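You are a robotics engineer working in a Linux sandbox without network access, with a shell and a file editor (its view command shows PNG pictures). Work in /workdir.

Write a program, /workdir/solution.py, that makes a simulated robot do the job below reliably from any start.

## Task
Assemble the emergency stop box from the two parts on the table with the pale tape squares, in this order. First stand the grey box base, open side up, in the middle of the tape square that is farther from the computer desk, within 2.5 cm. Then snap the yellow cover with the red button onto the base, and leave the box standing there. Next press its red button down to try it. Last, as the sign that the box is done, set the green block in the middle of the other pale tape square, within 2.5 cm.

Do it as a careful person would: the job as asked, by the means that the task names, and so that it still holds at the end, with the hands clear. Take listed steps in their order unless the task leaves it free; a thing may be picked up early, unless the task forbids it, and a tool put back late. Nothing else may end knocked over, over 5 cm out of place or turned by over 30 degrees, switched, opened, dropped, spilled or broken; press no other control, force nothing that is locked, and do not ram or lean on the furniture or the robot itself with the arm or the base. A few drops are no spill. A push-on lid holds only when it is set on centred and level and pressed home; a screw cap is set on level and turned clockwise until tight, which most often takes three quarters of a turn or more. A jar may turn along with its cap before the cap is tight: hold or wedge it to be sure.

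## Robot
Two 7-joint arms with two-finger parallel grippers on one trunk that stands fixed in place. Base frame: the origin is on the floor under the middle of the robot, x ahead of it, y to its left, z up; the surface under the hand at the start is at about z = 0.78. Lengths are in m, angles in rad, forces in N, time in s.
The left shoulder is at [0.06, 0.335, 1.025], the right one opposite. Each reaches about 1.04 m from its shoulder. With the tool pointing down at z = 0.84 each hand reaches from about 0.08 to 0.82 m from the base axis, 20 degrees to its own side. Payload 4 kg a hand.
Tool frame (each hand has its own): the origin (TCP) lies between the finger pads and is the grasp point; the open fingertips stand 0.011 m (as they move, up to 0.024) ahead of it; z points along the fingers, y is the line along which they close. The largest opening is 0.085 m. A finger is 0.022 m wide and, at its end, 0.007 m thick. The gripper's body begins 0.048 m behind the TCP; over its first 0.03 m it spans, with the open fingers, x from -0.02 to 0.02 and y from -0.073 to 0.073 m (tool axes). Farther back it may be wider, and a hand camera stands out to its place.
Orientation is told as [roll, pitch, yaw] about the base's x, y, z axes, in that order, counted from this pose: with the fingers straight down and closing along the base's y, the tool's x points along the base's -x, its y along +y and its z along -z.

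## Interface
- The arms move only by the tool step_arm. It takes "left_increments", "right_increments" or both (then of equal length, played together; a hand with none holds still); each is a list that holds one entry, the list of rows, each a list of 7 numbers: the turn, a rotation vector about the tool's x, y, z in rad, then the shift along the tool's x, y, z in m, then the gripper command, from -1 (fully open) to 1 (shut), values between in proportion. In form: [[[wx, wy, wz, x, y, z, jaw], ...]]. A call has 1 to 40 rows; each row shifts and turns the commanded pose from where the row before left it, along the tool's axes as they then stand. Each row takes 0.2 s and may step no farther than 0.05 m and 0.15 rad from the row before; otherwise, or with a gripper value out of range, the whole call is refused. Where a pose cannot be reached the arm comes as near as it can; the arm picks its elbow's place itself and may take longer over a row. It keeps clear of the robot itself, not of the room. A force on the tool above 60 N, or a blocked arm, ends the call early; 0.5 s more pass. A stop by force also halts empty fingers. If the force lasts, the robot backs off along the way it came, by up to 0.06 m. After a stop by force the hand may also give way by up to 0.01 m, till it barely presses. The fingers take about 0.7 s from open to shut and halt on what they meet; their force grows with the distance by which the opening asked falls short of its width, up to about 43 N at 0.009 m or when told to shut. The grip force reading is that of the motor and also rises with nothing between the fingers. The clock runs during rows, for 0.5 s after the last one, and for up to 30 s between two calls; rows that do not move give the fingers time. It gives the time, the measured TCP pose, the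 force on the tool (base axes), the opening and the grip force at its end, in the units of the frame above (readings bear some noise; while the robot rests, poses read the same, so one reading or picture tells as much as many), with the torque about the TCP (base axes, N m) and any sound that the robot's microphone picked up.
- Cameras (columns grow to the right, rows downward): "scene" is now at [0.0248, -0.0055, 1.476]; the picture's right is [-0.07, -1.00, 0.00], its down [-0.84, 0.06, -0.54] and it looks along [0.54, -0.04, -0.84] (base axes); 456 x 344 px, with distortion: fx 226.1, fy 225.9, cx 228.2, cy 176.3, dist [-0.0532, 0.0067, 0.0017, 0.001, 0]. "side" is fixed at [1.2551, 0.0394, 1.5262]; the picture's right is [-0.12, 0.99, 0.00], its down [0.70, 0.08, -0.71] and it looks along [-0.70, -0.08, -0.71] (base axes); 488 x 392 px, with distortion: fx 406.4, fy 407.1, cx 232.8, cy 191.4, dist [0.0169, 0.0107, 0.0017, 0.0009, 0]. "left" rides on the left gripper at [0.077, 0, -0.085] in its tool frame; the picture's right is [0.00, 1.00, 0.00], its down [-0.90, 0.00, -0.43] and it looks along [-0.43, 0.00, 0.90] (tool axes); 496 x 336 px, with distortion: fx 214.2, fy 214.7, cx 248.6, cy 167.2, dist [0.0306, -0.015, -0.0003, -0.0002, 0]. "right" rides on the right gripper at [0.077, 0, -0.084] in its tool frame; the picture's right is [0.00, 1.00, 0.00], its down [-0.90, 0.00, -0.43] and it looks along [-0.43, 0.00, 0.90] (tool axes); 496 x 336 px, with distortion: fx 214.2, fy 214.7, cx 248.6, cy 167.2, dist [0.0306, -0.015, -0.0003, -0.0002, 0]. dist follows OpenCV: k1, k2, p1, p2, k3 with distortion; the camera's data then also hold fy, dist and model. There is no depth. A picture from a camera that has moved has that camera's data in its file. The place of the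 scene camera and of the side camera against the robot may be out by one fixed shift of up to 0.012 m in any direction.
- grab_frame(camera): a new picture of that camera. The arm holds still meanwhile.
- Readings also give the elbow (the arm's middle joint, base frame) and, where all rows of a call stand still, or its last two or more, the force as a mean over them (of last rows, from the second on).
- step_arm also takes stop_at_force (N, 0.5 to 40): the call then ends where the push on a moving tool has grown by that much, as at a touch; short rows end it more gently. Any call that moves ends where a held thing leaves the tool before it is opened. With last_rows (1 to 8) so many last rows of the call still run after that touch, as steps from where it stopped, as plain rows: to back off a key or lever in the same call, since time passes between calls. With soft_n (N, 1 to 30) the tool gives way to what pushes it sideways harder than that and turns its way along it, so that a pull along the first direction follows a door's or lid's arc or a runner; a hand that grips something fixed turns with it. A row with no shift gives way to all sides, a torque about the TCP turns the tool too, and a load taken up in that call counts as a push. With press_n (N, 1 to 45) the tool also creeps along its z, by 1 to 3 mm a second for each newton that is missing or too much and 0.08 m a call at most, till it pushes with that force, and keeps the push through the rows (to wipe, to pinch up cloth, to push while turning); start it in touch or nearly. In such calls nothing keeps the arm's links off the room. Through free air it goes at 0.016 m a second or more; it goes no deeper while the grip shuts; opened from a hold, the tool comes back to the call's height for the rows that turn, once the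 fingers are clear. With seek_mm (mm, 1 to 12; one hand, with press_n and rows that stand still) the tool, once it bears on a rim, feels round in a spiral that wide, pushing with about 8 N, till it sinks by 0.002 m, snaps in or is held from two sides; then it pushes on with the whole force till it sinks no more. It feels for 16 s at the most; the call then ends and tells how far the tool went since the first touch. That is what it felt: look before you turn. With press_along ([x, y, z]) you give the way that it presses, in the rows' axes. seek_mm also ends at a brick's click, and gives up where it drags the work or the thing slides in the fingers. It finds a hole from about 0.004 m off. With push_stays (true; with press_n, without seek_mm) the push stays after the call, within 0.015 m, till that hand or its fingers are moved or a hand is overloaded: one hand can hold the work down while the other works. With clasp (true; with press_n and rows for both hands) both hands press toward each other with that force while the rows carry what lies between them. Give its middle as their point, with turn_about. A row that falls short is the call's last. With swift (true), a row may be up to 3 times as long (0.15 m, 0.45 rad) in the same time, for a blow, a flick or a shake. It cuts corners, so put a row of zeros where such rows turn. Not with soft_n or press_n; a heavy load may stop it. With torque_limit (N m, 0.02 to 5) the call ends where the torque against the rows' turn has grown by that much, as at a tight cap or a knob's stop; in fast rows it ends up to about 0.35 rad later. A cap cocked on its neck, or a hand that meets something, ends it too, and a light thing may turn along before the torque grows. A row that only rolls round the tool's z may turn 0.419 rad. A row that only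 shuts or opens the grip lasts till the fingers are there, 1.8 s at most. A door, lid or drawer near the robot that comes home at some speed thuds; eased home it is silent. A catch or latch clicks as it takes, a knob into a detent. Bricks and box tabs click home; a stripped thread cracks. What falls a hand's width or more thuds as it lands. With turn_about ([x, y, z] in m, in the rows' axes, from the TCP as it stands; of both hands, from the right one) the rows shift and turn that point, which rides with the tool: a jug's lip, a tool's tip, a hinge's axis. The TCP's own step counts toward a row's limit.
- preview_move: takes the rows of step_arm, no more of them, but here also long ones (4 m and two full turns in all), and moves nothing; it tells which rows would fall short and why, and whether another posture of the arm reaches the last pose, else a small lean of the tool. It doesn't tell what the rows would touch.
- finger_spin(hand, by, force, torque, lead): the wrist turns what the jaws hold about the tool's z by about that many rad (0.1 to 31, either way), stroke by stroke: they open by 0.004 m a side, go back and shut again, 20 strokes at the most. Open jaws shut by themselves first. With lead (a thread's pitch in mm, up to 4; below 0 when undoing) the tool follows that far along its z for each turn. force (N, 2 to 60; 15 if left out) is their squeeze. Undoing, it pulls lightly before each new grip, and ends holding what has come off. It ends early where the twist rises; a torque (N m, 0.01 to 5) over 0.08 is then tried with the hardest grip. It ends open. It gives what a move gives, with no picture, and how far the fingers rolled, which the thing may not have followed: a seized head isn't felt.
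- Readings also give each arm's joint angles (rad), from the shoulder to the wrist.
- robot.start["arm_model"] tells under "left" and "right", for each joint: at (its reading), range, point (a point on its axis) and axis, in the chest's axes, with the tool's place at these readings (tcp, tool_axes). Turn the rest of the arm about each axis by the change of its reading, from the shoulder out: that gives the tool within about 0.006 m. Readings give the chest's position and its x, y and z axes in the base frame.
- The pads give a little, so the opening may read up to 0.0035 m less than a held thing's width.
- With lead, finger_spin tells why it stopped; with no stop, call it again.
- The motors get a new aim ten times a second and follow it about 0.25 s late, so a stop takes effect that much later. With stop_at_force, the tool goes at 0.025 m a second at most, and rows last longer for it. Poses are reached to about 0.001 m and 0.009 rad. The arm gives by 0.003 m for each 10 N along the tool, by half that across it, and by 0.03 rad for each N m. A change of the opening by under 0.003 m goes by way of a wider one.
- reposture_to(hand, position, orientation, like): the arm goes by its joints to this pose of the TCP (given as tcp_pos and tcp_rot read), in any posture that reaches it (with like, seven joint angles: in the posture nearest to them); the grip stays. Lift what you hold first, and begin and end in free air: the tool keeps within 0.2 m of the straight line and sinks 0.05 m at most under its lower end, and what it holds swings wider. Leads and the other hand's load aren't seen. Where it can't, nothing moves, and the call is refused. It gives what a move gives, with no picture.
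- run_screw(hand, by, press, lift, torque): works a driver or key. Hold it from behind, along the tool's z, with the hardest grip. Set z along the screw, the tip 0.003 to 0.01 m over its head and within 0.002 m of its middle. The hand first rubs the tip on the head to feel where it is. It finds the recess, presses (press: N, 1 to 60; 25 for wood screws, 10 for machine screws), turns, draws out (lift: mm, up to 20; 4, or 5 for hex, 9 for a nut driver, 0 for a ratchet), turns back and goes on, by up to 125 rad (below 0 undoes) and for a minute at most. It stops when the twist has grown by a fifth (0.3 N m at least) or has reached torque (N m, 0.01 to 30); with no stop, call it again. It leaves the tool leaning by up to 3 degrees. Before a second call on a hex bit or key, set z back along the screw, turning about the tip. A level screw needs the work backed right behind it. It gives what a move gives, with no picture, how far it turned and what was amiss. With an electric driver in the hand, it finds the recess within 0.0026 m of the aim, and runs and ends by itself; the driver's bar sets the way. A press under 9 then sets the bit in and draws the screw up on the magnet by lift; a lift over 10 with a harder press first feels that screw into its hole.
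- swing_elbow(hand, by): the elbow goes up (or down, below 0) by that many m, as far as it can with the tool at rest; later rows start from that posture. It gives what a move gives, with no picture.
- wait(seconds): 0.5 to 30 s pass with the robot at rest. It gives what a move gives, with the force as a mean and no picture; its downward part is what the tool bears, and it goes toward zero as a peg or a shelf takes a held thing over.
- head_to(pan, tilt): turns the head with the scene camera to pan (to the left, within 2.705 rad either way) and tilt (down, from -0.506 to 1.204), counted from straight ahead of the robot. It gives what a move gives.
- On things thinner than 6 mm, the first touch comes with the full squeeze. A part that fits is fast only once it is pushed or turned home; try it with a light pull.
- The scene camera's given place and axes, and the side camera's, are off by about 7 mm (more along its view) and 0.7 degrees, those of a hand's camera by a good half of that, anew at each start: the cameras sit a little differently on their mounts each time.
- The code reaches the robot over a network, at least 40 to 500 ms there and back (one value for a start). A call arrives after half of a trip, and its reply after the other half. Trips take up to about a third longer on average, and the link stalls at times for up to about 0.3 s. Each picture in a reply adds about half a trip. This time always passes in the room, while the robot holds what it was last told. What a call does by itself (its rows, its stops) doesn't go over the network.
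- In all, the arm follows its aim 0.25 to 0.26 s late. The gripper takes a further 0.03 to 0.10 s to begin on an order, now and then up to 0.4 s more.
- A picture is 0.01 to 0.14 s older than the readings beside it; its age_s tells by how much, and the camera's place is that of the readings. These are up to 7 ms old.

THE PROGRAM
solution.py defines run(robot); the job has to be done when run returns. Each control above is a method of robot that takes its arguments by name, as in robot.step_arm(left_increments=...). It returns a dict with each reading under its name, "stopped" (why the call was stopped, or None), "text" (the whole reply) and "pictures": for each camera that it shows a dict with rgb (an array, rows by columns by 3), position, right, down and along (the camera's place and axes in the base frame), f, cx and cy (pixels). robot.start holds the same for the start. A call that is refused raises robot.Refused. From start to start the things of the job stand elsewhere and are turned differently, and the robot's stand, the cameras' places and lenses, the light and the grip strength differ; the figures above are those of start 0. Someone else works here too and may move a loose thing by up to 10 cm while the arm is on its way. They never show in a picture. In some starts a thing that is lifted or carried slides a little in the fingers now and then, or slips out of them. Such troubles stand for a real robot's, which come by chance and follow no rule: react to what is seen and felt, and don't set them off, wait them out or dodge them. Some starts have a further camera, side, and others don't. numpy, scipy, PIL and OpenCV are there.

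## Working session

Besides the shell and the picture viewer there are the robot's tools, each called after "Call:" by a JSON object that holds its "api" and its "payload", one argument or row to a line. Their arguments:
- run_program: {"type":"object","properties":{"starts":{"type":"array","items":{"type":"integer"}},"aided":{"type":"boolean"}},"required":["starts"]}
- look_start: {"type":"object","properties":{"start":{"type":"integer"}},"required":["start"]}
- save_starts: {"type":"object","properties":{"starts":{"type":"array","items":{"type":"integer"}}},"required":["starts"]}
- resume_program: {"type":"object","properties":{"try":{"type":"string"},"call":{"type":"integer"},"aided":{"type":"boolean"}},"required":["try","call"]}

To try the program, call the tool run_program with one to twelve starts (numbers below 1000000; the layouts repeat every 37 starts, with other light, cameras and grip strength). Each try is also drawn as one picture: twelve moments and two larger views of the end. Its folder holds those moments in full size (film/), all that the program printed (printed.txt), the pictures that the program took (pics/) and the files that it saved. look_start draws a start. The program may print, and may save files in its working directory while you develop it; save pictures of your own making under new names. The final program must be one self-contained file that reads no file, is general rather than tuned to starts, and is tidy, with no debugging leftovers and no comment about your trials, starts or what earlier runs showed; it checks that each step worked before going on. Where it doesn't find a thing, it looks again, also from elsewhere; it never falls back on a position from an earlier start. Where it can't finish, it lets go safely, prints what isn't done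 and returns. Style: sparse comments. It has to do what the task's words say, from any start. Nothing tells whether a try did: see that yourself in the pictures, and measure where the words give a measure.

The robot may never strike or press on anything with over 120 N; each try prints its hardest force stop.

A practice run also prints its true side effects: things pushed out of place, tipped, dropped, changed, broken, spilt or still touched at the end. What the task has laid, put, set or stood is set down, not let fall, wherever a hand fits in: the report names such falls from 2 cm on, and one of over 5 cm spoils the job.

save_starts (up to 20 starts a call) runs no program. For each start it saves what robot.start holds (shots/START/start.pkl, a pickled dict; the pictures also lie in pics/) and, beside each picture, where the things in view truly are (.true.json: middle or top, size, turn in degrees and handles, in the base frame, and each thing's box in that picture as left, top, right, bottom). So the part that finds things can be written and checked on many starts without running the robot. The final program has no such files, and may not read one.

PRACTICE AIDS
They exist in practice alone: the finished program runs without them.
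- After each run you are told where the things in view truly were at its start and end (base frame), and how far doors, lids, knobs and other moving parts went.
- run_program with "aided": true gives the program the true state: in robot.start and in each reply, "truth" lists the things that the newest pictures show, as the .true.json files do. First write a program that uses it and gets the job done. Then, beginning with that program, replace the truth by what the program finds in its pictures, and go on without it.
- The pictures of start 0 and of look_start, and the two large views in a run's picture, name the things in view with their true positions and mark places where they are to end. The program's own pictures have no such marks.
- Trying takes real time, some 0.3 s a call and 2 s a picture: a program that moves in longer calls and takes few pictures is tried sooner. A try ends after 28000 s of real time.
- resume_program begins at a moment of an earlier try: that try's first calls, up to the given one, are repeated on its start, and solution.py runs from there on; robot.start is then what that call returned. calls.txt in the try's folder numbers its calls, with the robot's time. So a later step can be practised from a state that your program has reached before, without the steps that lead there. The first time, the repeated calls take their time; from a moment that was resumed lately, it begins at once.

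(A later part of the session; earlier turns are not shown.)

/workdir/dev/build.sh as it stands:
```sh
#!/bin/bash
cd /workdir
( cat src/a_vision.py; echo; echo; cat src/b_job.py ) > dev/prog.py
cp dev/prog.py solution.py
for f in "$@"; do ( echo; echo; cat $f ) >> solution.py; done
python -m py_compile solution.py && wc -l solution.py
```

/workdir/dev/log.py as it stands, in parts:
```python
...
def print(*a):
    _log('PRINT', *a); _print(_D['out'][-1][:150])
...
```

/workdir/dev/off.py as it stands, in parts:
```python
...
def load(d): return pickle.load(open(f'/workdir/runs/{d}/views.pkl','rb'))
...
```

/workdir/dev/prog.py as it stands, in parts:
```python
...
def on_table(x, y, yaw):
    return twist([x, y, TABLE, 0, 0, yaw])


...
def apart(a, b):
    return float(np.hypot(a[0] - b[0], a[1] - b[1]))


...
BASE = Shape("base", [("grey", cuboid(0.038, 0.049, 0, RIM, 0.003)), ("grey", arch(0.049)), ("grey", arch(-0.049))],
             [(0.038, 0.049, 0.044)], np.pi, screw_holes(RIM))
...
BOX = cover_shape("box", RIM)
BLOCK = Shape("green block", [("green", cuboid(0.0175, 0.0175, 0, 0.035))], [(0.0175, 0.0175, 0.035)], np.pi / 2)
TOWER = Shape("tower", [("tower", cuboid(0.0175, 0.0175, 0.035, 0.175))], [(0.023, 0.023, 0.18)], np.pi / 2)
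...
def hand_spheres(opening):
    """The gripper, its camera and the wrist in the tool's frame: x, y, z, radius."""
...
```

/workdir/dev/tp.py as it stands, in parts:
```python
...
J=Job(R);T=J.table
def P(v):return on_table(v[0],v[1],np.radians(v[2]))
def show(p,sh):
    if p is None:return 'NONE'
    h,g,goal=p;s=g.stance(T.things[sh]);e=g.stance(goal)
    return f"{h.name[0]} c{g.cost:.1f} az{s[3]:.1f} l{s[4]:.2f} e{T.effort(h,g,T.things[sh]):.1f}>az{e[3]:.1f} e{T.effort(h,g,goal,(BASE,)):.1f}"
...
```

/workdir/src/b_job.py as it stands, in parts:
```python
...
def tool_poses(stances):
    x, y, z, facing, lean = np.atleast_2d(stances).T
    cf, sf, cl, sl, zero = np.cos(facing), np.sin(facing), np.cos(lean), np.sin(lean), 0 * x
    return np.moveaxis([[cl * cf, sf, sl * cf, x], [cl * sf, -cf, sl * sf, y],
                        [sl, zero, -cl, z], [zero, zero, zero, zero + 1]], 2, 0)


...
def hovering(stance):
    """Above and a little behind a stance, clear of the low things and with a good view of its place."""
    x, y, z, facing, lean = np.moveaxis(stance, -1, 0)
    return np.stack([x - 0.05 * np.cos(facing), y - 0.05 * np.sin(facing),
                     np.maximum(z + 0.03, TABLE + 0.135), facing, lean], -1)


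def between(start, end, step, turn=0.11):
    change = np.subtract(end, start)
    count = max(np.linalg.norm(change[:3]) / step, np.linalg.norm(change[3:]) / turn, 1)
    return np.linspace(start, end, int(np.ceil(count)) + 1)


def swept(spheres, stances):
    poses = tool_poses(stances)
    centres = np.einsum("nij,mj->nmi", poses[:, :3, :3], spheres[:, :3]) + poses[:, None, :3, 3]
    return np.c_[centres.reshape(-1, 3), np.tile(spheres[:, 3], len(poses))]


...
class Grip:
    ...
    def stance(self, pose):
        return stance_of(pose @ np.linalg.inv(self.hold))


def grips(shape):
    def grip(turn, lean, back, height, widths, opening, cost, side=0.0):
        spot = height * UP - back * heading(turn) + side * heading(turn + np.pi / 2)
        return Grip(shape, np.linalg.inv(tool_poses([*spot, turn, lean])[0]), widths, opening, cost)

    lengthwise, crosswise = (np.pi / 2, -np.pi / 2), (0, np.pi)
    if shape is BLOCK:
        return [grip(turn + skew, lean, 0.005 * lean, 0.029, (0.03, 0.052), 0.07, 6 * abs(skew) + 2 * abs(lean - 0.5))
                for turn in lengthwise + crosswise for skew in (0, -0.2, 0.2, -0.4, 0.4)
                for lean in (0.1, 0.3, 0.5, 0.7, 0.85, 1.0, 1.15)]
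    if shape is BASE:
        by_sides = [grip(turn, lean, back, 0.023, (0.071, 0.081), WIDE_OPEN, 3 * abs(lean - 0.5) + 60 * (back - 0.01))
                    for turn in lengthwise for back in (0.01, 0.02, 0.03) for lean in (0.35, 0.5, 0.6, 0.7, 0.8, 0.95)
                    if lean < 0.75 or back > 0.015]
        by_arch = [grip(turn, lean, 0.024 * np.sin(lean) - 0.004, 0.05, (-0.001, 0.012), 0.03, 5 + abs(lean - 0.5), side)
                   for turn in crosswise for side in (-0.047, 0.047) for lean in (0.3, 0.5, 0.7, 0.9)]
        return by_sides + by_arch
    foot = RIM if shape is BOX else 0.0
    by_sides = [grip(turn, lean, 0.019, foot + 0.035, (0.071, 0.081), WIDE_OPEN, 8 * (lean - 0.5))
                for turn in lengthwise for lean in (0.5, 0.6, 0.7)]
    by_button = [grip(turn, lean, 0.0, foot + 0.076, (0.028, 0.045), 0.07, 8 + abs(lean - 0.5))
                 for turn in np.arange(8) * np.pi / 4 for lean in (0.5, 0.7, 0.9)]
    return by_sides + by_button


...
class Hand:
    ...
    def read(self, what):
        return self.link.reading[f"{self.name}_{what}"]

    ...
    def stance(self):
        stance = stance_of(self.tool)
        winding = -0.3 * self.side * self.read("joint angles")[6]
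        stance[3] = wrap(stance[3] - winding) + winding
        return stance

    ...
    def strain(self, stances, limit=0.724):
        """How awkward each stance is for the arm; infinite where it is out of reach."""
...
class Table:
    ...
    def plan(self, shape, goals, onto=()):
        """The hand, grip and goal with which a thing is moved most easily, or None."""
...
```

```bash
cd /workdir; sed -n 120,175p runs/017_start97/log.txt | cut -c1-200; cat dev/layouts.json | python3 -c "
import json,sys
L=json.load(sys.stdin)
for k,v in L.items(): print(k,{a:[round(x,2) for x in b] for a,b in v.items()})"; ls shots | tr '\n' ' '; ls shots/23
```

```text
 174.3 fit_standing box (array([-0.3,  0.6, -0.2]), 'tilt', 0, [0.825, -0.154, 0.802]) 4
 174.3 park left [-0.007, 0.305, 0.417, 1.405, -0.126, 1.454, 0.421]
 174.3 set_jaw right 0.085 0.085
 174.3 route right 1 [ 0.795 -0.153  0.983 -0.     0.45 ]
 176.9 find box #23 (array([0. , 0.5, 0. ]), 'tilt', 0, [0.825, -0.154, 0.802]) 0.93
 176.9 fit_standing box (array([-0. ,  0.6, -0.2]), 'tilt', 0, [0.825, -0.154, 0.802]) 4
 176.9 route right 1 [ 0.819 -0.153  0.947  0.002  0.5  ]
 179.8 set_jaw right 0 0.0
 188.3    move right 12 True [ 0.819 -0.153  0.905  0.004  0.506] err [0.    0.001 0.018 0.002 0.006] F [0.1, 0.1, 1.7] q [0.293, 0.925, 0.037, 0.976, 0.141, 0.756, -0.356] click
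 189.9 park left [-0.007, 0.305, 0.417, 1.405, -0.126, 1.454, 0.421]
 191.5 set_jaw right 0.085 0.0855
 191.5 route right 1 [ 0.795 -0.153  0.983 -0.     0.45 ]
 193.6 find box #24 (array([-0.5, -0.5, -0.3]), 'tilt', 0, [0.826, -0.153, 0.802]) 0.93
 193.6 fit_standing box (array([-0.2, -0.3, -0.1]), 'tilt', 0, [0.826, -0.153, 0.802]) 4
 193.6 route right 1 [ 0.48 -0.46  1.08  0.    0.  ]
 197.1 park right [-0.307, 0.311, 0.007, 1.375, -0.007, 1.457, 0.319]
 197.1 set_jaw left 0.085 0.0853
 197.1 route left 1 [ 0.636  0.152  0.963 -0.     0.45 ]
 200.8 find_squares [0.669 0.147 0.   ]
 200.8 plan green block None
 200.8 plan green block None
 200.8 PRINT Trying again: no hand can move the green block
 200.8 park right [-0.304, 0.314, 0.007, 1.372, -0.003, 1.461, 0.316]
 200.8 set_jaw left 0.085 0.0853
 200.8 route left 1 [0.58 0.2  1.08 0.   0.42]
 205.1 park right [-0.304, 0.314, 0.007, 1.372, -0.003, 1.461, 0.316]
 205.1 set_jaw left 0.085 0.0853
 205.1 route left 1 [0.68 0.17 1.08 0.   0.75]
 207.5 route left 1 [0.48 0.46 1.08 0.   0.  ]
 210.1 park left [-0.031, 0.321, 0.408, 1.379, -0.133, 1.466, 0.431]
 210.1 set_jaw right 0.085 0.0855
 210.1 route right 1 [ 0.58 -0.2   1.08 -0.    0.42]
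 213.4 park left [-0.028, 0.323, 0.408, 1.377, -0.129, 1.466, 0.429]
 213.4 set_jaw right 0.085 0.0855
 213.4 route right 1 [ 0.68 -0.17  1.08 -0.    0.75]
 216.1 find box #29 (array([-2. , -0.5,  2. ]), 'tilt', 0, [0.826, -0.153, 0.802]) 0.59
 216.1 find green block #29 (array([-2. , -1. , -6.6]), 'tilt', 0, [0.975, 0.154, 0.797]) 0.82
 216.1 find tower #29 (array([-2. , -1. ,  3.6]), 'tilt', 0, [0.967, 0.241, 0.937]) 0.88
 216.1 route right 1 [ 0.48 -0.46  1.08  0.    0.  ]
 223.4 park right [-0.33, 0.302, -0.031, 1.386, 0.009, 1.447, 0.302]
 223.4 set_jaw left 0.085 0.0853
 223.4 route left 1 [ 0.637  0.152  0.963 -0.     0.45 ]
 226.0    move left None False [0.631 0.152 0.964 0.001 0.445] err [-0.005  0.     0.     0.001 -0.005] F [0.1, 0.3, 1.0] q [0.623, 0.503, 0.358, 1.595, -0.031, 0.651, -0.321] None
 227.1 find_squares [0.669 0.147 0.   ]
 227.1 plan green block None
 227.1 plan green block None
 227.1 PRINT Trying again: no hand can move the green block
 227.1 park right [-0.328, 0.304, -0.031, 1.384, 0.012, 1.449, 0.298]
 227.1 set_jaw left 0.085 0.0853
 227.1 route left 1 [0.58 0.2  1.08 0.   0.42]
 230.9 park right [-0.326, 0.304, -0.031, 1.384, 0.012, 1.449, 0.298]
 230.9 set_jaw left 0.085 0.0853
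 230.9 route left 1 [0.68 0.17 1.08 0.   0.75]
 233.5 route left 1 [0.48 0.46 1.08 0.   0.  ]
 236.1 park left [-0.003, 0.318, 0.438, 1.401, -0.141, 1.449, 0.435]
 236.1 set_jaw right 0.085 0.0855
0 {'base': [0.52, -0.04, -148.0], 'cover': [0.57, -0.27, 0], 'block': [0.9, 0.19, -136.0], 'box_sq': [0.73, -0.21, 0.0], 'block_sq': [0.57, 0.1, 0], 'tower': [0.87, 0.19, 0]}
1 {'base': [0.63, -0.08, 74.0], 'cover': [0.57, -0.27, 0], 'block': [0.88, 0.14, -9.0], 'box_sq': [0.73, -0.21, 0.0], 'block_sq': [0.57, 0.1, 0], 'tower': [0.87, 0.19, 0]}
2 {'base': [0.61, 0.09, 40.0], 'cover': [0.67, -0.17, 0], 'block': [0.83, 0.21, 140.0], 'box_sq': [0.83, -0.11, 0.0], 'block_sq': [0.67, 0.2, 0], 'tower': [0.97, 0.29, 0]}
3 {'base': [0.8, 0.27, 13.0], 'cover': [0.67, -0.17, 0], 'block': [0.96, 0.24, -60.0], 'box_sq': [0.83, -0.11, 0.0], 'block_sq': [0.67, 0.2, 0], 'tower': [0.97, 0.29, 0]}
4 {'base': [0.56, 0.29, -97.0], 'cover': [0.62, -0.12, 0], 'block': [0.75, 0.19, 21.0], 'box_sq': [0.78, -0.06, 0.0], 'block_sq': [0.62, 0.24, 0], 'tower': [0.92, 0.34, 0]}
5 {'base': [0.69, 0.05, -162.0], 'cover': [0.67, -0.17, 0], 'block': [0.88, 0.27, -26.0], 'box_sq': [0.83, -0.11, 0.0], 'block_sq': [0.67, 0.2, 0], 'tower': [0.97, 0.29, 0]}
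6 {'base': [0.72, 0.13, -141.0], 'cover': [0.67, -0.17, 0], 'block': [0.77, 0.01, -128.0], 'box_sq': [0.83, -0.11, 0.0], 'block_sq': [0.67, 0.2, 0], 'tower': [0.97, 0.29, 0]}
7 {'base': [0.62, 0.16, -122.0], 'cover': [0.62, -0.12, 0], 'block': [0.88, 0.34, 26.0], 'box_sq': [0.78, -0.06, 0.0], 'block_sq': [0.62, 0.24, 0], 'tower': [0.92, 0.34, 0]}
8 {'base': [0.73, 0.06, 163.0], 'cover': [0.62, -0.22, 0], 'block': [0.85, 0.22, -17.0], 'box_sq': [0.78, -0.16, 0.0], 'block_sq': [0.62, 0.14, 0], 'tower': [0.92, 0.24, 0]}
9 {'base': [0.88, -0.12, -47.0], 'cover': [0.62, -0.12, 0], 'block': [0.72, 0.19, 164.0], 'box_sq': [0.78, -0.06, 0.0], 'block_sq': [0.62, 0.24, 0], 'tower': [0.92, 0.34, 0]}
10 {'base': [0.73, 0.19, 107.0], 'cover': [0.67, -0.12, 0], 'block': [0.71, 0.34, -75.0], 'box_sq': [0.83, -0.06, 0.0], 'block_sq': [0.67, 0.24, 0], 'tower': [0.97, 0.34, 0]}
11 {'base': [0.82, 0.25, -81.0], 'cover': [0.67, -0.12, 0], 'block': [0.59, 0.17, 17.0], 'box_sq': [0.83, -0.06, 0.0], 'block_sq': [0.67, 0.24, 0], 'tower': [0.97, 0.34, 0]}
12 {'base': [0.6, 0.05, 14.0], 'cover': [0.67, -0.17, 0], 'block': [0.85, 0.19, -82.0], 'box_sq': [0.83, -0.11, 0.0], 'block_sq': [0.67, 0.2, 0], 'tower': [0.97, 0.29, 0]}
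13 {'base': [0.55, 0.06, 132.0], 'cover': [0.62, -0.17, 0], 'block': [0.94, 0.21, 43.0], 'box_sq': [0.78, -0.11, 0.0], 'block_sq': [0.62, 0.2, 0], 'tower': [0.92, 0.29, 0]}
14 {'base': [0.63, 0.04, 160.0], 'cover': [0.72, -0.17, 0], 'block': [0.9, 0.18, -53.0], 'box_sq': [0.88, -0.11, 0.0], 'block_sq': [0.72, 0.2, 0], 'tower': [1.02, 0.29, 0]}
15 {'base': [0.67, 0.09, 157.0], 'cover': [0.67, -0.12, 0], 'block': [0.81, 0.28, 161.0], 'box_sq': [0.83, -0.06, 0.0], 'block_sq': [0.67, 0.24, 0], 'tower': [0.97, 0.34, 0]}
16 {'base': [0.71, -0.08, -4.0], 'cover': [0.67, -0.22, 0], 'block': [0.84, 0.18, 85.0], 'box_sq': [0.83, -0.16, 0.0], 'block_sq': [0.67, 0.14, 0], 'tower': [0.97, 0.24, 0]}
17 {'base': [0.85, 0.1, -71.0], 'cover': [0.62, -0.22, 0], 'block': [0.76, 0.01, -43.0], 'box_sq': [0.78, -0.16, 0.0], 'block_sq': [0.62, 0.14, 0], 'tower': [0.92, 0.24, 0]}
18 {'base': [0.8, 0.18, 106.0], 'cover': [0.67, -0.22, 0], 'block': [0.59, 0.2, 64.0], 'box_sq': [0.83, -0.16, 0.0], 'block_sq': [0.67, 0.14, 0], 'tower': [0.97, 0.24, 0]}
19 {'base': [0.57, 0.14, 159.0], 'cover': [0.67, -0.12, 0], 'block': [0.76, 0.17, -33.0], 'box_sq': [0.83, -0.06, 0.0], 'block_sq': [0.67, 0.24, 0], 'tower': [0.97, 0.34, 0]}
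20 {'base': [0.69, 0.12, 40.0], 'cover': [0.67, -0.22, 0], 'block': [0.85, 0.07, 105.0], 'box_sq': [0.83, -0.16, 0.0], 'block_sq': [0.67, 0.14, 0], 'tower': [0.97, 0.24, 0]}
21 {'base': [0.62, 0.16, 150.0], 'cover': [0.67, -0.12, 0], 'block': [0.91, 0.24, -110.0], 'box_sq': [0.83, -0.06, 0.0], 'block_sq': [0.67, 0.24, 0], 'tower': [0.97, 0.34, 0]}
22 {'base': [0.53, 0.08, -165.0], 'cover': [0.62, -0.17, 0], 'block': [0.65, 0.27, 48.0], 'box_sq': [0.78, -0.11, 0.0], 'block_sq': [0.62, 0.2, 0], 'tower': [0.92, 0.29, 0]}
23 {'base': [0.64, 0.1, -10.0], 'cover': [0.67, -0.22, 0], 'block': [0.97, 0.15, 147.0], 'box_sq': [0.83, -0.16, 0.0], 'block_sq': [0.67, 0.14, 0], 'tower': [0.97, 0.24, 0]}
24 {'base': [0.61, 0.04, -128.0], 'cover': [0.67, -0.22, 0], 'block': [0.8, 0.2, -39.0], 'box_sq': [0.83, -0.16, 0.0], 'block_sq': [0.67, 0.14, 0], 'tower': [0.97, 0.24, 0]}
25 {'base': [0.6, 0.31, -133.0], 'cover': [0.62, -0.12, 0], 'block': [0.79, 0.26, -74.0], 'box_sq': [0.78, -0.06, 0.0], 'block_sq': [0.62, 0.24, 0], 'tower': [0.92, 0.34, 0]}
26 {'base': [0.58, 0.32, -110.0], 'cover': [0.67, -0.12, 0], 'block': [0.76, 0.3, -41.0], 'box_sq': [0.83, -0.06, 0.0], 'block_sq': [0.67, 0.24, 0], 'tower': [0.97, 0.34, 0]}
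27 {'base': [0.54, -0.06, 76.0], 'cover': [0.62, -0.22, 0], 'block': [0.8, 0.08, 50.0], 'box_sq': [0.78, -0.16, 0.0], 'block_sq': [0.62, 0.14, 0], 'tower': [0.92, 0.24, 0]}
28 {'base': [0.63, 0.03, -126.0], 'cover': [0.67, -0.17, 0], 'block': [0.75, 0.15, -92.0], 'box_sq': [0.83, -0.11, 0.0], 'block_sq': [0.67, 0.2, 0], 'tower': [0.97, 0.29, 0]}
29 {'base': [0.89, 0.23, -130.0], 'cover': [0.67, -0.17, 0], 'block': [0.76, 0.26, 161.0], 'box_sq': [0.83, -0.11, 0.0], 'block_sq': [0.67, 0.2, 0], 'tower': [0.97, 0.29, 0]}
30 {'base': [0.71, 0.07, 53.0], 'cover': [0.67, -0.22, 0], 'block': [0.86, 0.09, -66.0], 'box_sq': [0.83, -0.16, 0.0], 'block_sq': [0.67, 0.14, 0], 'tower': [0.97, 0.24, 0]}
31 {'base': [0.73, 0.02, 38.0], 'cover': [0.72, -0.22, 0], 'block': [0.95, 0.09, 142.0], 'box_sq': [0.88, -0.16, 0.0], 'block_sq': [0.72, 0.14, 0], 'tower': [1.02, 0.24, 0]}
32 {'base': [0.58, 0.22, -95.0], 'cover': [0.67, -0.17, 0], 'block': [0.71, 0.14, -160.0], 'box_sq': [0.83, -0.11, 0.0], 'block_sq': [0.67, 0.2, 0], 'tower': [0.97, 0.29, 0]}
33 {'base': [0.77, 0.18, 44.0], 'cover': [0.67, -0.17, 0], 'block': [0.97, 0.23, -22.0], 'box_sq': [0.83, -0.11, 0.0], 'block_sq': [0.67, 0.2, 0], 'tower': [0.97, 0.29, 0]}
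34 {'base': [0.63, 0.22, 136.0], 'cover': [0.62, -0.22, 0], 'block': [0.73, 0.1, -122.0], 'box_sq': [0.78, -0.16, 0.0], 'block_sq': [0.62, 0.14, 0], 'tower': [0.92, 0.24, 0]}
35 {'base': [0.77, 0.15, -163.0], 'cover': [0.72, -0.17, 0], 'block': [0.86, 0.16, 133.0], 'box_sq': [0.88, -0.11, 0.0], 'block_sq': [0.72, 0.2, 0], 'tower': [1.02, 0.29, 0]}
36 {'base': [0.72, 0.04, -128.0], 'cover': [0.67, -0.22, 0], 'block': [0.93, 0.07, 15.0], 'box_sq': [0.83, -0.16, 0.0], 'block_sq': [0.67, 0.14, 0], 'tower': [0.97, 0.24, 0]}
0 1 10 11 12 13 14 15 16 17 18 19 2 20 21 22 23 24 25 26 27 28 29 3 30 31 32 33 34 35 36 4 5 6 7 8 9 pics
start.pkl
```

View /workdir/runs/017_start97/film.png

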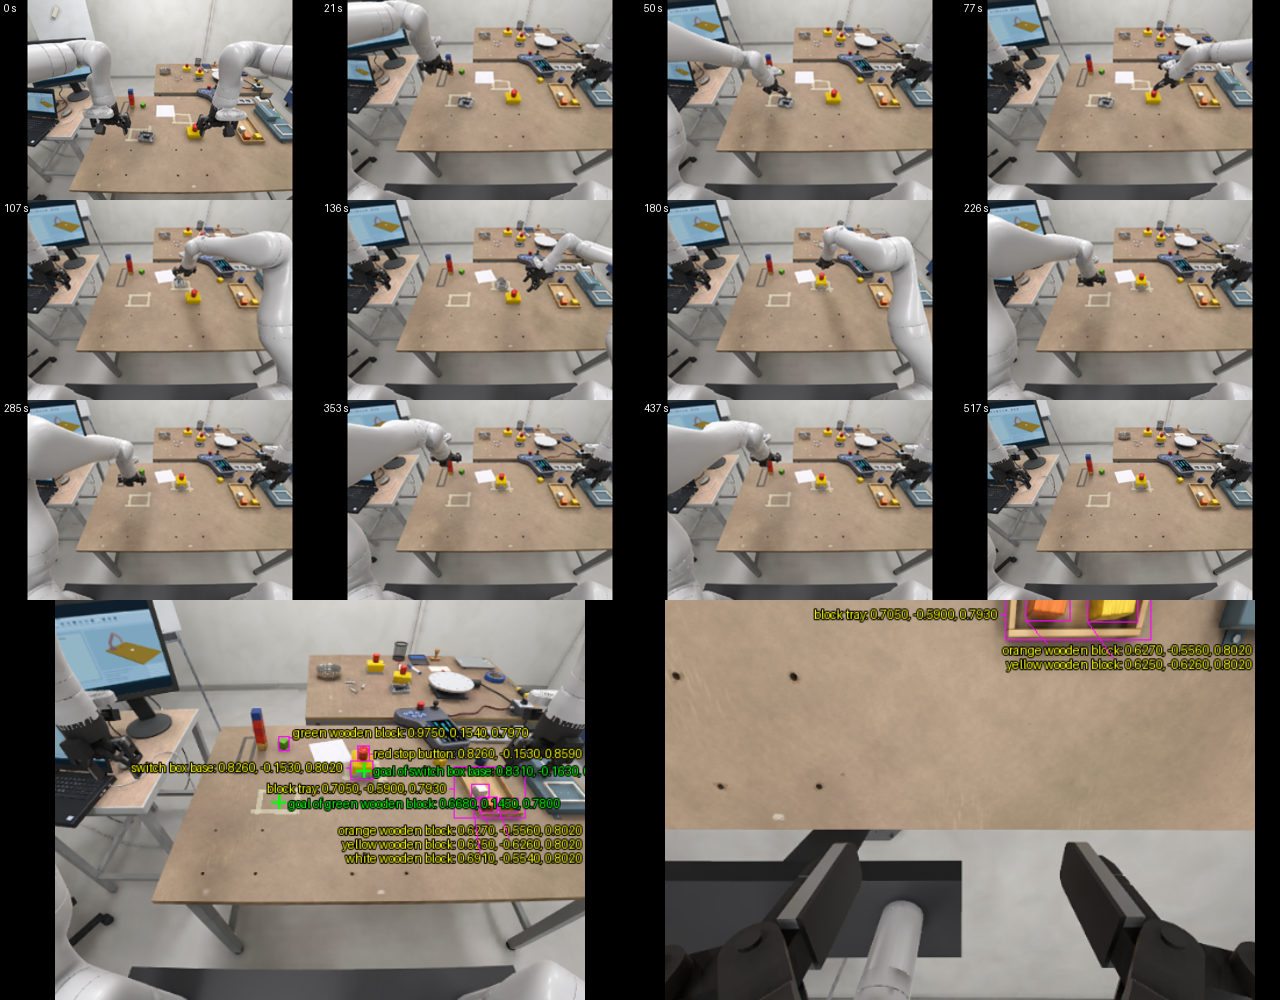

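```bash
cd /workdir; dev/build.sh; cat > dev/tp2.py <<'E'
exec(open('dev/tp.py').read().split("if __name__")[0])
T.things.update({BOX:P([0.826,-0.153,0]),BLOCK:P([0.975,0.154,147]),TOWER:P([0.967,0.241,0])})
pose=T.things[BLOCK]
rows=[]
for h in J.hands:
  for g in grips(BLOCK):
    s=g.stance(pose)
    st=h.strain([s,hovering(s)],9).max()
    w=tool_poses(s)[0];reach=np.linalg.norm(w[:3,3]-0.31*w[:3,2]-h.shoulder)
    gap=T.gap(swept(hand_spheres(g.opening), between(hovering(s), s, 0.015)), (BLOCK,))
    if reach<0.76: rows.append((h.name,round(s[3],2),round(s[4],2),round(reach,3),round(st,1),round(gap,4),round(g.cost,1)))
for r in rows: print(r)
E
python3 dev/tp2.py; grep -h "find tower" runs/01[4-7]_*/log.txt | awk '{print $(NF-4),$(NF-3),$(NF-2),$(NF-1), $0}' | cut -c1-30 | sort | uniq -c | head -40
```

```text
1256 solution.py
('left', np.float64(-0.58), np.float64(0.7), np.float64(0.748), np.float64(6.8), -0.0239, 0.4)
('left', np.float64(-0.58), np.float64(0.85), np.float64(0.718), np.float64(2.6), -0.022, 0.7)
('left', np.float64(-0.58), np.float64(1.0), np.float64(0.695), np.float64(0.7), -0.022, 1.0)
('left', np.float64(-0.58), np.float64(1.15), np.float64(0.679), np.float64(0.1), -0.022, 1.3)
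('left', np.float64(-0.78), np.float64(0.85), np.float64(0.746), np.float64(6.4), -0.026, 1.9)
('left', np.float64(-0.78), np.float64(1.0), np.float64(0.727), np.float64(3.6), -0.026, 2.2)
('left', np.float64(-0.78), np.float64(1.15), np.float64(0.715), np.float64(2.2), -0.0227, 2.5)
('left', np.float64(-0.38), np.float64(0.7), np.float64(0.734), np.float64(4.6), -0.022, 1.6)
('left', np.float64(-0.38), np.float64(0.85), np.float64(0.701), np.float64(1.1), -0.022, 1.9)
('left', np.float64(-0.38), np.float64(1.0), np.float64(0.675), np.float64(0.7), -0.0203, 2.2)
('left', np.float64(-0.38), np.float64(1.15), np.float64(0.657), np.float64(0.1), -0.0181, 2.5)
('left', np.float64(-0.18), np.float64(0.7), np.float64(0.73), np.float64(4.0), -0.0159, 2.8)
('left', np.float64(-0.18), np.float64(0.85), np.float64(0.696), np.float64(0.9), -0.0123, 3.1)
('left', np.float64(-0.18), np.float64(1.0), np.float64(0.669), np.float64(2.9), -0.0094, 3.4)
('left', np.float64(-0.18), np.float64(1.15), np.float64(0.65), np.float64(0.3), -0.0092, 3.7)
('right', np.float64(0.59), np.float64(1.15), np.float64(0.756), np.float64(11.6), 0.0205, 3.7)
      1 0, [0.815, -0.535, 0.797])   8
      1 0, [0.815, -0.535, 0.797])  16
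      1 0, [0.815, -0.535, 0.797])  26
      1 0, [0.815, -0.535, 0.797])  37
      1 0, [0.815, -0.535, 0.797])  48
      1 0, [0.815, -0.535, 0.797])  60
      1 0, [0.815, -0.535, 0.797])  71
      1 0, [0.815, -0.535, 0.797])  83
      1 0, [0.815, -0.535, 0.797])  94
      1 0, [0.815, -0.535, 0.797]) 106
      2 0, [0.867, 0.278, 0.937])   35
      1 0, [0.917, 0.168, 0.937])   41
      2 0, [0.917, 0.182, 0.937])   43
      1 0, [0.917, 0.182, 0.937])  120
      1 0, [0.917, 0.182, 0.937])  209
      1 0, [0.917, 0.182, 0.937])  318
      1 0, [0.917, 0.182, 0.937])  430
      1 0, [0.917, 0.182, 0.937])  541
      1 0, [0.917, 0.182, 0.937])  658
      1 0, [0.917, 0.182, 0.937])  773
      1 0, [0.917, 0.182, 0.937])  891
      1 0, [0.917, 0.182, 0.937]) 1002
      1 0, [0.917, 0.238, 0.937])   35
      1 0, [0.917, 0.269, 0.937])   46
      1 0, [0.917, 0.272, 0.937])   36
      1 0, [0.917, 0.272, 0.937])   37
      1 0, [0.917, 0.292, 0.937])   36
      1 0, [0.925, 0.179, 0.937])   33
      1 0, [0.925, 0.179, 0.937])   34
      1 0, [0.967, 0.094, 0.937])   36
      1 0, [0.967, 0.235, 0.937])   34
      1 0, [0.967, 0.241, 0.937])   32
      1 0, [0.967, 0.241, 0.937])  216
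      1 0, [0.967, 0.241, 0.937])  243
      1 0, [0.967, 0.241, 0.937])  273
      1 0, [0.967, 0.241, 0.937])  303
      1 0, [0.967, 0.241, 0.937])  336
      1 0, [0.967, 0.241, 0.937])  364
      1 0, [0.967, 0.241, 0.937])  394
      1 0, [0.967, 0.241, 0.937])  420
```

```bash
cd /workdir; ls shots/pics | head -8; python3 - <<'E'
import json,glob
for s in (23,34,36):
    names={}
    for f in glob.glob(f'shots/pics/*{s}*true.json'):
        print(f)
    break
f=sorted(glob.glob('shots/pics/*true.json'))[0]
print(f, open(f).read()[:1500])
E
grep -h "plan green" runs/01[3-7]_*/log.txt | cut -c1-140 | head -60
```

```text
 269.3 plan green block left [ 0.882  0.137  0.809 -0.24   0.7  ] [ 0.567  0.099  0.809 -1.047  0.7  ] 0.3999999999999999
 234.3 plan green block left [ 0.829  0.215  0.809 -0.6    0.5  ] [ 0.666  0.2    0.809 -0.785  0.5  ] 0.0
 266.3 plan green block left [0.753 0.19  0.809 0.285 0.5  ] [0.617 0.245 0.809 0.524 0.5  ] 0.0
 210.4 plan green block left [ 0.876  0.275  0.809 -0.4    0.5  ] [ 0.667  0.199  0.809 -0.785  0.5  ] 0.0
 187.5 plan green block left [0.881 0.339 0.809 0.645 0.7  ] [0.616 0.246 0.809 0.262 0.7  ] 0.3999999999999999
 194.6 plan green block left [0.874 0.337 0.809 0.445 0.5  ] [0.617 0.246 0.809 0.524 0.5  ] 0.0
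 241.0 plan green block left [ 0.725  0.189  0.809 -0.2    0.5  ] [0.617 0.245 0.809 0.524 0.5  ] 0.0
 217.7 plan green block left [0.702 0.334 0.809 0.145 0.3  ] [0.668 0.246 0.809 0.    0.3  ] 0.4
 223.7 plan green block left [0.704 0.334 0.809 0.265 0.5  ] [0.667 0.245 0.809 0.524 0.5  ] 0.0
 185.6 plan green block left [0.851 0.192 0.809 0.125 0.5  ] [ 0.667  0.198  0.809 -0.785  0.5  ] 0.0
 210.3 plan green block left [0.902 0.184 0.809 0.365 0.85 ] [0.715 0.195 0.809 0.262 0.85 ] 0.7
 215.7 plan green block left [ 0.9    0.19   0.809 -0.945  1.   ] [ 0.715  0.2    0.809 -0.785  1.   ] 1.0
 196.4 plan green block left [ 0.758  0.007  0.809 -0.785  0.5  ] [0.617 0.146 0.809 0.262 0.5  ] 0.0
 192.3 plan green block right [0.593 0.194 0.809 1.085 0.5  ] [0.668 0.147 0.809 0.    0.5  ] 0.0
 212.6 plan green block left [0.707 0.336 0.809 0.085 0.3  ] [0.668 0.245 0.809 0.    0.3  ] 0.4
 217.5 plan green block left [0.704 0.334 0.809 0.265 0.5  ] [0.667 0.244 0.809 0.524 0.5  ] 0.0
 189.6 plan green block left [0.943 0.21  0.809 0.44  1.15 ] [0.613 0.197 0.809 0.    1.15 ] 1.2999999999999998
 195.8 plan green block left [0.938 0.206 0.809 0.485 1.15 ] [ 0.613  0.198  0.809 -0.2    1.15 ] 2.5
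 234.0 plan green block left [ 0.757  0.009  0.809 -0.691  0.5  ] [0.617 0.146 0.809 0.262 0.5  ] 0.0
 299.0 plan green block right [0.847 0.067 0.809 0.385 0.7  ] [0.666 0.147 0.809 0.    0.7  ] 0.3999999999999999
 310.8 plan green block left [0.845 0.066 0.809 0.24  0.7  ] [0.666 0.146 0.809 0.262 0.7  ] 0.3999999999999999
 244.2 plan green block left [0.794 0.254 0.809 0.42  0.5  ] [0.617 0.245 0.809 0.524 0.5  ] 0.0
 250.5 plan green block left [0.792 0.255 0.809 0.285 0.5  ] [0.617 0.245 0.809 0.524 0.5  ] 0.0
 205.1 plan green block left [0.955 0.237 0.809 0.4   1.15 ] [0.663 0.198 0.809 0.    1.15 ] 1.2999999999999998
 211.7 plan green block left [0.953 0.236 0.809 0.345 1.   ] [ 0.664  0.199  0.809 -0.2    1.   ] 2.2
 195.7 plan green block left [0.591 0.17  0.809 0.305 0.5  ] [0.666 0.246 0.809 0.524 0.5  ] 0.0
 287.2 plan green block left [ 0.72   0.19   0.809 -0.28   0.5  ] [0.617 0.246 0.809 0.524 0.5  ] 0.0
 271.7 plan green block left [0.893 0.188 0.809 0.651 1.15 ] [ 0.563  0.101  0.809 -0.462  1.15 ] 2.5
 273.9 plan green block left [0.85  0.19  0.809 0.12  0.5  ] [ 0.667  0.2    0.809 -0.785  0.5  ] 0.0
 302.5 plan green block left [ 0.805  0.289  0.809 -0.26   0.5  ] [0.667 0.247 0.809 0.524 0.5  ] 0.0
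 273.3 plan green block left [ 0.843  0.177  0.809 -0.2    0.5  ] [0.667 0.145 0.809 0.262 0.5  ] 0.0
 280.5 plan green block left [ 0.838  0.178  0.809 -0.06   0.5  ] [0.667 0.145 0.809 0.262 0.5  ] 0.0
 262.1 plan green block left [ 0.767  0.018  0.809 -0.645  0.5  ] [ 0.667  0.199  0.809 -0.785  0.5  ] 0.0
 336.3 plan green block left [0.876 0.341 0.809 0.385 0.5  ] [0.617 0.245 0.809 0.524 0.5  ] 0.0
 346.7 plan green block left [ 0.851  0.228  0.809 -0.285  0.7  ] [ 0.617  0.149  0.809 -0.785  0.7  ] 0.3999999999999999
 344.0 plan green block left [ 0.721  0.19   0.809 -0.18   0.5  ] [0.617 0.245 0.809 0.524 0.5  ] 0.0
 231.8 plan green block left [ 0.762  0.304  0.809 -0.6    0.5  ] [0.666 0.245 0.809 0.524 0.5  ] 0.0
 238.9 plan green block left [ 0.76   0.301  0.809 -0.725  0.5  ] [0.666 0.245 0.809 0.524 0.5  ] 0.0
 217.0 plan green block left [ 0.8    0.091  0.809 -0.765  0.5  ] [0.617 0.146 0.809 0.262 0.5  ] 0.0
 181.2 plan green block left [ 0.752  0.15   0.809 -0.105  0.5  ] [ 0.666  0.199  0.809 -0.785  0.5  ] 0.0
 198.1 plan green block left [ 0.762  0.268  0.809 -0.285  0.5  ] [ 0.666  0.199  0.809 -0.785  0.5  ] 0.0
 258.3 plan green block left [ 0.865  0.093  0.809 -1.025  0.85 ] [ 0.666  0.15   0.809 -0.785  0.85 ] 0.7
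 218.0 plan green block left [0.705 0.137 0.809 0.365 0.5  ] [ 0.666  0.199  0.809 -0.785  0.5  ] 0.0
 246.0 plan green block left [ 0.974  0.229  0.809 -0.505  1.15 ] [0.663 0.197 0.809 0.262 1.15 ] 1.2999999999999998
 199.0 plan green block left [ 0.753  0.165  0.809 -0.48   0.5  ] [0.667 0.245 0.809 0.524 0.5  ] 0.0
 171.1 plan green block left [ 0.903  0.237  0.809 -0.465  0.7  ] [ 0.667  0.25   0.809 -0.785  0.7  ] 0.3999999999999999
 176.4 plan green block left [ 0.903  0.237  0.809 -0.34   0.7  ] [ 0.667  0.25   0.809 -0.785  0.7  ] 0.3999999999999999
 201.3 plan green block left [ 0.641  0.274  0.809 -0.605  0.5  ] [0.616 0.195 0.809 0.524 0.5  ] 0.0
 200.8 plan green block None
 200.8 plan green block None
 227.1 plan green block None
 227.1 plan green block None
 255.7 plan green block None
 255.7 plan green block None
 286.0 plan green block None
 286.0 plan green block None
 313.4 plan green block left [0.968 0.151 0.809 0.405 1.15 ] [ 0.664  0.149  0.809 -0.4    1.15 ] 3.7
 319.1 plan green block None
 319.1 plan green block None
 346.5 plan green block Nonels: cannot access 'shots/pics': No such file or directory
Traceback (most recent call last):
  File "<stdin>", line 7, in <module>
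IndexError: list index out of range
```

```bash
cd /workdir; ls -la shots/ | tail -4; ls pics | head; ls pics | wc -l; f=$(ls pics/*true.json | head -1); echo $f; head -c 1800 $f
```

```text
drwxr-xr-x  3 agent agent 4096 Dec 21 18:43 6
drwxr-xr-x  3 agent agent 4096 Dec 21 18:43 7
drwxr-xr-x  3 agent agent 4096 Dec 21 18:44 8
drwxr-xr-x  3 agent agent 4096 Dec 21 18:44 9
0
ls: cannot access 'pics/*true.json': No such file or directory
```

```bash
cd /workdir; ls shots/23 shots/23/pics; python3 - <<'E'
import json,glob
for s in range(37):
    d={}
    for f in glob.glob(f'shots/{s}/pics/*true.json'):
        j=json.load(open(f))
        items=j if isinstance(j,list) else j.get('things',j)
        if s==0 and not d: print(json.dumps(j)[:600])
        for it in items:
            d[it['name']]=it
    print(s,[(k,v.get('middle',v.get('top'))) for k,v in d.items() if ('block' in k and 'tray' not in k and abs((v.get('middle') or v.get('top'))[1])<0.45)])
E
```

```text
shots/23:
pics
start.pkl

shots/23/pics:
000_left.json
000_left.png
000_left.true.json
000_right.json
000_right.png
000_right.true.json
000_scene.json
000_scene.png
000_scene.true.json
000_side.json
000_side.png
000_side.true.json
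{"time_s": 0.0, "things": [{"name": "switch box base", "centre": [0.518, -0.04, 0.802], "size": [0.076, 0.098, 0.044], "yaw": -148.0, "tilt": 0, "foot_top_z": [0.78, 0.824], "box": [214, 168, 260, 203]}, {"name": "near tape square", "top": [0.731, -0.213, 0.78], "size": [0.084, 0.112], "yaw": 0.0}, {"name": "red stop button", "centre": [0.57, -0.27, 0.845], "handles": [[0.57, -0.27, 0.858]], "moves": "slides", "axis": [0.0, 0.0, -1.0], "now": 0.0, "shut_open": [0.0, 0.004], "box": [132, 165, 149, 187]}, {"name": "green wooden block", "centre": [0.899, 0.188, 0.797], "size": [0.035, 0.035, 0.03Traceback (most recent call last):
  File "<stdin>", line 10, in <module>
TypeError: 'NoneType' object is not subscriptable
```

```bash
cd /workdir; python3 - <<'E'
import json,glob
L=json.load(open('dev/layouts.json'))
for s in range(37):
    d={}
    for f in glob.glob(f'shots/{s}/pics/*true.json'):
        for it in json.load(open(f))['things']:
            d[it['name']]=it
    c=[(k.split()[0],v.get('centre'),v.get('yaw')) for k,v in d.items() if ('block' in k and 'tray' not in k and abs((v.get('centre') or v.get('top'))[1])<0.45)]
    t=[x for x in c if x[0]!='green']
    print(s,c)
    if t: L[str(s)]['tower']=[t[0][1][0],t[0][1][1],t[0][2] or 0]
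    else: L[str(s)]['tower']=None
json.dump(L,open('dev/layouts2.json','w'))
E
```

```text
0 [('green', [0.899, 0.188, 0.797], -136.0)]
1 [('green', [0.884, 0.136, 0.797], -9.0)]
2 [('green', [0.83, 0.214, 0.797], 140.0)]
3 [('green', [0.958, 0.238, 0.797], -60.0)]
4 [('green', [0.753, 0.193, 0.797], 21.0)]
5 [('green', [0.875, 0.271, 0.797], -26.0)]
6 [('green', [0.768, 0.015, 0.797], -128.0)]
7 [('green', [0.876, 0.338, 0.797], 26.0), ('yellow', [0.81, -0.365, 0.797], 22.0)]
8 [('green', [0.851, 0.221, 0.797], -17.0)]
9 [('green', [0.725, 0.189, 0.797], 164.0)]
10 [('green', [0.706, 0.335, 0.797], -75.0)]
11 [('green', [0.592, 0.173, 0.797], 17.0)]
12 [('green', [0.853, 0.19, 0.797], -82.0)]
13 [('green', [0.944, 0.209, 0.797], 43.0)]
14 [('green', [0.903, 0.185, 0.797], -53.0)]
15 [('green', [0.805, 0.285, 0.797], 161.0)]
16 [('green', [0.841, 0.178, 0.797], 85.0)]
17 [('green', [0.758, 0.006, 0.797], -43.0), ('blue', [0.917, 0.238, 0.937], -1.0), ('red', [0.916, 0.238, 0.867], -8.0)]
18 [('green', [0.592, 0.199, 0.797], 64.0)]
19 [('green', [0.759, 0.169, 0.797], -33.0)]
20 [('green', [0.848, 0.067, 0.797], 105.0)]
21 [('green', [0.906, 0.236, 0.797], -110.0)]
22 [('green', [0.651, 0.272, 0.797], 48.0)]
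23 [('green', [0.975, 0.154, 0.797], 147.0)]
24 [('green', [0.802, 0.204, 0.797], -39.0)]
25 [('green', [0.794, 0.256, 0.797], -74.0)]
26 [('green', [0.762, 0.299, 0.797], -41.0)]
27 [('green', [0.804, 0.084, 0.797], 50.0)]
28 [('green', [0.753, 0.149, 0.797], -92.0)]
29 [('green', [0.763, 0.263, 0.797], 161.0)]
30 [('green', [0.861, 0.087, 0.797], -66.0)]
31 [('green', [0.947, 0.091, 0.797], 142.0)]
32 [('green', [0.706, 0.14, 0.797], -160.0)]
33 [('green', [0.973, 0.226, 0.797], -22.0)]
34 [('green', [0.73, 0.097, 0.797], -122.0)]
35 [('green', [0.865, 0.16, 0.797], 133.0)]
36 [('green', [0.926, 0.066, 0.797], 15.0)]
```

```bash
cd /workdir; python3 - <<'E'
import json,glob,re
L=json.load(open('dev/layouts.json'))
tw={}
for f in sorted(glob.glob('runs/*_start*/log.txt')):
    s=int(f.split('start')[1].split('/')[0])%37
    for l in open(f):
        m=re.search(r"find tower #\d+ \(array\(\[(.*?)\]\), 'tilt', \d+, \[(.*?)\]\) ([\d.]+)",l)
        if m:
            e=[float(x) for x in m[1].split(',')];p=[float(x) for x in m[2].split(',')]
            if p[2]>0.85 and abs(e[0])<40: tw.setdefault(s,[]).append((p[0],p[1]))
            break
for s in range(37):
    print(s,set(tw.get(s,[])),L[str(s)]['block'],L[str(s)]['block_sq'][:2])
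    L[str(s)]['tower']=[*tw[s][0],0] if s in tw else None
json.dump(L,open('dev/layouts2.json','w'))
E
```

```text
0 {(0.867, 0.278)} [0.899, 0.188, -136.0] [0.568, 0.095]
1 {(0.985, 0.079)} [0.884, 0.136, -9.0] [0.568, 0.095]
2 {(0.967, 0.323)} [0.83, 0.214, 140.0] [0.6679999999999999, 0.195]
3 {(0.967, 0.324)} [0.958, 0.238, -60.0] [0.6679999999999999, 0.195]
4 {(0.879, 0.229)} [0.753, 0.193, 21.0] [0.618, 0.245]
5 {(0.967, 0.331)} [0.875, 0.271, -26.0] [0.6679999999999999, 0.195]
6 {(0.925, 0.179)} [0.768, 0.015, -128.0] [0.6679999999999999, 0.195]
7 {(0.917, 0.182)} [0.876, 0.338, 26.0] [0.618, 0.245]
8 {(0.917, 0.272)} [0.851, 0.221, -17.0] [0.618, 0.145]
9 {(1.017, 0.229)} [0.725, 0.189, 164.0] [0.618, 0.245]
10 {(0.967, 0.316)} [0.706, 0.335, -75.0] [0.6679999999999999, 0.245]
11 {(0.967, 0.263)} [0.592, 0.173, 17.0] [0.6679999999999999, 0.245]
12 {(0.967, 0.235)} [0.853, 0.19, -82.0] [0.6679999999999999, 0.195]
13 {(0.917, 0.292)} [0.944, 0.209, 43.0] [0.618, 0.195]
14 {(1.017, 0.22)} [0.903, 0.185, -53.0] [0.718, 0.195]
15 {(0.967, 0.397)} [0.805, 0.285, 161.0] [0.6679999999999999, 0.245]
16 {(0.967, 0.094)} [0.841, 0.178, 85.0] [0.6679999999999999, 0.145]
17 {(0.917, 0.238)} [0.758, 0.006, -43.0] [0.618, 0.145]
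18 {(0.967, 0.314)} [0.592, 0.199, 64.0] [0.6679999999999999, 0.145]
19 {(0.967, 0.318)} [0.759, 0.169, -33.0] [0.6679999999999999, 0.245]
20 {(1.041, 0.129)} [0.848, 0.067, 105.0] [0.6679999999999999, 0.145]
21 {(0.967, 0.317)} [0.906, 0.236, -110.0] [0.6679999999999999, 0.245]
22 {(1.031, 0.179)} [0.651, 0.272, 48.0] [0.618, 0.195]
23 {(0.967, 0.241)} [0.975, 0.154, 147.0] [0.6679999999999999, 0.145]
24 {(0.967, 0.318)} [0.802, 0.204, -39.0] [0.6679999999999999, 0.145]
25 {(0.917, 0.269)} [0.794, 0.256, -74.0] [0.618, 0.245]
26 {(0.967, 0.345)} [0.762, 0.299, -41.0] [0.6679999999999999, 0.245]
27 {(0.917, 0.168)} [0.804, 0.084, 50.0] [0.618, 0.145]
28 {(1.064, 0.179)} [0.753, 0.149, -92.0] [0.6679999999999999, 0.195]
29 {(0.967, 0.354)} [0.763, 0.263, 161.0] [0.6679999999999999, 0.195]
30 {(1.075, 0.129)} [0.861, 0.087, -66.0] [0.6679999999999999, 0.145]
31 {(1.074, 0.129)} [0.947, 0.091, 142.0] [0.718, 0.145]
32 {(0.967, 0.265)} [0.706, 0.14, -160.0] [0.6679999999999999, 0.195]
33 {(1.063, 0.179)} [0.973, 0.226, -22.0] [0.6679999999999999, 0.195]
34 set() [0.73, 0.097, -122.0] [0.618, 0.145]
35 {(1.017, 0.141)} [0.865, 0.16, 133.0] [0.718, 0.195]
36 set() [0.926, 0.066, 15.0] [0.6679999999999999, 0.145]
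```

```bash
cd /workdir; python3 - <<'E'
import re
s=open('src/b_job.py').read()
old=s[s.index("    if shape is BLOCK:\n        return [grip(turn + skew"):s.index("    if shape is BASE:\n        by_sides")]
new='''    if shape is BLOCK:
        return [grip(turn + skew, lean, 0.005 * lean, 0.029, (0.03, 0.052), opening,
                     6 * abs(skew) + 2 * abs(lean - 0.5) + 150 * (0.07 - opening))
                for turn in lengthwise + crosswise for skew in (0, -0.2, 0.2, -0.4, 0.4, -0.6, 0.6, np.pi / 4)
                for opening in (0.07, 0.035 * (np.cos(skew) + abs(np.sin(skew))) + 0.012)
                for lean in (0.1, 0.3, 0.5, 0.7, 0.85, 1.0, 1.15)]
'''
s=s.replace(old,new)
open('src/b_job.py','w').write(s)
E
dev/build.sh; cat > dev/tp3.py <<'E'
exec(open('dev/tp.py').read().split("if __name__")[0].replace('layouts.json','layouts2.json'))
rng=np.random.default_rng(1)
def setup(o):
    T.things.clear();T.things.update({BOX:P([*o['box_sq'][:2],0]),BLOCK:P(o['block'])})
    if o['tower']:T.things[TOWER]=P(o['tower'])
    T.squares=[o['box_sq'],o['block_sq']]
    return [(on_table(*o['block_sq'][:2],yaw),0) for yaw in np.arange(24)*np.pi/12]
for s,o in L.items():
    goals=setup(o);t0=time.time()
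    p=T.plan(BLOCK,goals);t=time.time()-t0
    bad=[];n=0
    for k in range(12):
        a=rng.uniform(0,7);r=rng.uniform(0.04,0.1)
        q=[o['block'][0]+r*np.cos(a),o['block'][1]+r*np.sin(a),rng.uniform(0,90)]
        if o['tower'] and apart(q,o['tower'])<0.08 or apart(q,o['box_sq'])<0.11: continue
        T.things[BLOCK]=P(q);n+=1
        if T.plan(BLOCK,goals) is None: bad.append(np.round(q,2).tolist())
    setup(o)
    print(s,show(p,BLOCK),p and round(p[1].opening,3),round(t,1),n,bad)
E
python3 dev/tp3.py
```

```text
1258 solution.py
0 l c2.2 az0.6 l1.00 e0.1>az-0.2 e0.0 0.07 0.5 8 [[0.97, 0.22, 48.71]]
1 l c0.4 az-0.2 l0.70 e0.1>az-1.0 e0.0 0.07 0.4 9 []
2 l c0.0 az-0.7 l0.50 e0.0>az-0.8 e0.0 0.07 0.4 12 []
3 l c1.3 az0.5 l1.15 e0.9>az0.3 e0.0 0.07 0.4 7 []
4 l c0.0 az0.4 l0.50 e0.0>az0.5 e0.0 0.07 0.5 11 []
5 l c0.0 az-0.5 l0.50 e0.1>az-0.8 e0.0 0.07 0.3 8 []
6 l c0.0 az-0.7 l0.50 e0.0>az-0.8 e0.0 0.07 0.5 9 []
7 l c0.0 az0.5 l0.50 e0.3>az0.5 e0.0 0.07 0.3 12 []
8 l c0.4 az-0.3 l0.70 e0.6>az0.3 e0.0 0.07 0.4 6 []
9 l c0.0 az-0.3 l0.50 e0.3>az0.5 e0.0 0.07 0.5 12 []
10 l c0.0 az0.3 l0.50 e0.3>az-0.8 e0.0 0.07 0.5 12 []
11 l c0.0 az0.3 l0.50 e0.0>az0.5 e0.0 0.07 0.6 12 []
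12 l c0.0 az0.1 l0.50 e0.0>az-0.8 e0.0 0.07 0.9 10 []
13 l c2.5 az0.6 l1.15 e1.3>az-0.2 e0.0 0.07 0.8 10 [[0.99, 0.25, 41.08], [1.0, 0.22, 70.27], [1.03, 0.23, 12.2]]
14 l c1.0 az-0.9 l1.00 e0.3>az0.0 e0.0 0.07 0.6 9 []
15 l c0.0 az-0.3 l0.50 e0.0>az0.5 e0.0 0.07 0.8 12 []
16 l c0.0 az-0.1 l0.50 e0.0>az-0.8 e0.0 0.07 0.8 11 []
17 l c0.0 az-0.8 l0.50 e0.0>az0.3 e0.0 0.07 0.7 12 []
18 r c0.0 az1.1 l0.50 e0.0>az0.0 e0.0 0.07 0.8 12 []
19 l c0.0 az-0.6 l0.50 e0.0>az0.5 e0.0 0.07 0.8 12 []
20 l c0.4 az0.3 l0.70 e0.0>az-0.8 e0.0 0.07 0.5 12 []
21 l c0.4 az-0.3 l0.70 e0.0>az-0.8 e0.0 0.07 0.4 7 []
22 l c0.0 az-0.7 l0.50 e0.0>az0.5 e0.0 0.07 0.8 12 []
23 l c6.0 az0.2 l1.15 e1.1>az-0.8 e0.0 0.07 0.4 8 [[1.05, 0.16, 65.37], [1.02, 0.17, 25.9], [1.02, 0.17, 46.69], [1.06, 0.13, 33.36]]
24 l c0.0 az-0.7 l0.50 e0.0>az0.3 e0.0 0.07 0.7 12 []
25 l c0.0 az0.3 l0.50 e0.0>az-0.8 e0.0 0.07 0.6 5 []
26 l c0.0 az-0.7 l0.50 e0.0>az0.5 e0.0 0.07 0.8 12 []
27 l c0.0 az-0.7 l0.50 e0.0>az0.3 e0.0 0.07 0.5 11 []
28 l c0.0 az-0.0 l0.50 e0.0>az-0.8 e0.0 0.07 0.6 12 []
29 l c0.0 az-0.3 l0.50 e0.0>az-0.8 e0.0 0.07 0.5 12 []
30 l c0.7 az0.4 l0.85 e0.1>az-0.8 e0.0 0.07 0.4 12 []
31 l c1.0 az-0.7 l1.00 e0.2>az-0.0 e0.0 0.07 0.5 11 []
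32 l c0.0 az0.3 l0.50 e0.0>az-0.8 e0.0 0.07 0.7 12 []
33 l c1.0 az-0.4 l1.00 e0.2>az0.0 e0.0 0.07 0.5 6 []
34 r c0.0 az1.0 l0.50 e0.0>az-0.0 e0.0 0.07 0.4 12 []
35 l c0.4 az-0.8 l0.70 e0.0>az0.3 e0.0 0.07 0.5 11 []
36 l c1.3 az0.3 l1.15 e0.3>az0.0 e0.0 0.07 0.4 12 []
```

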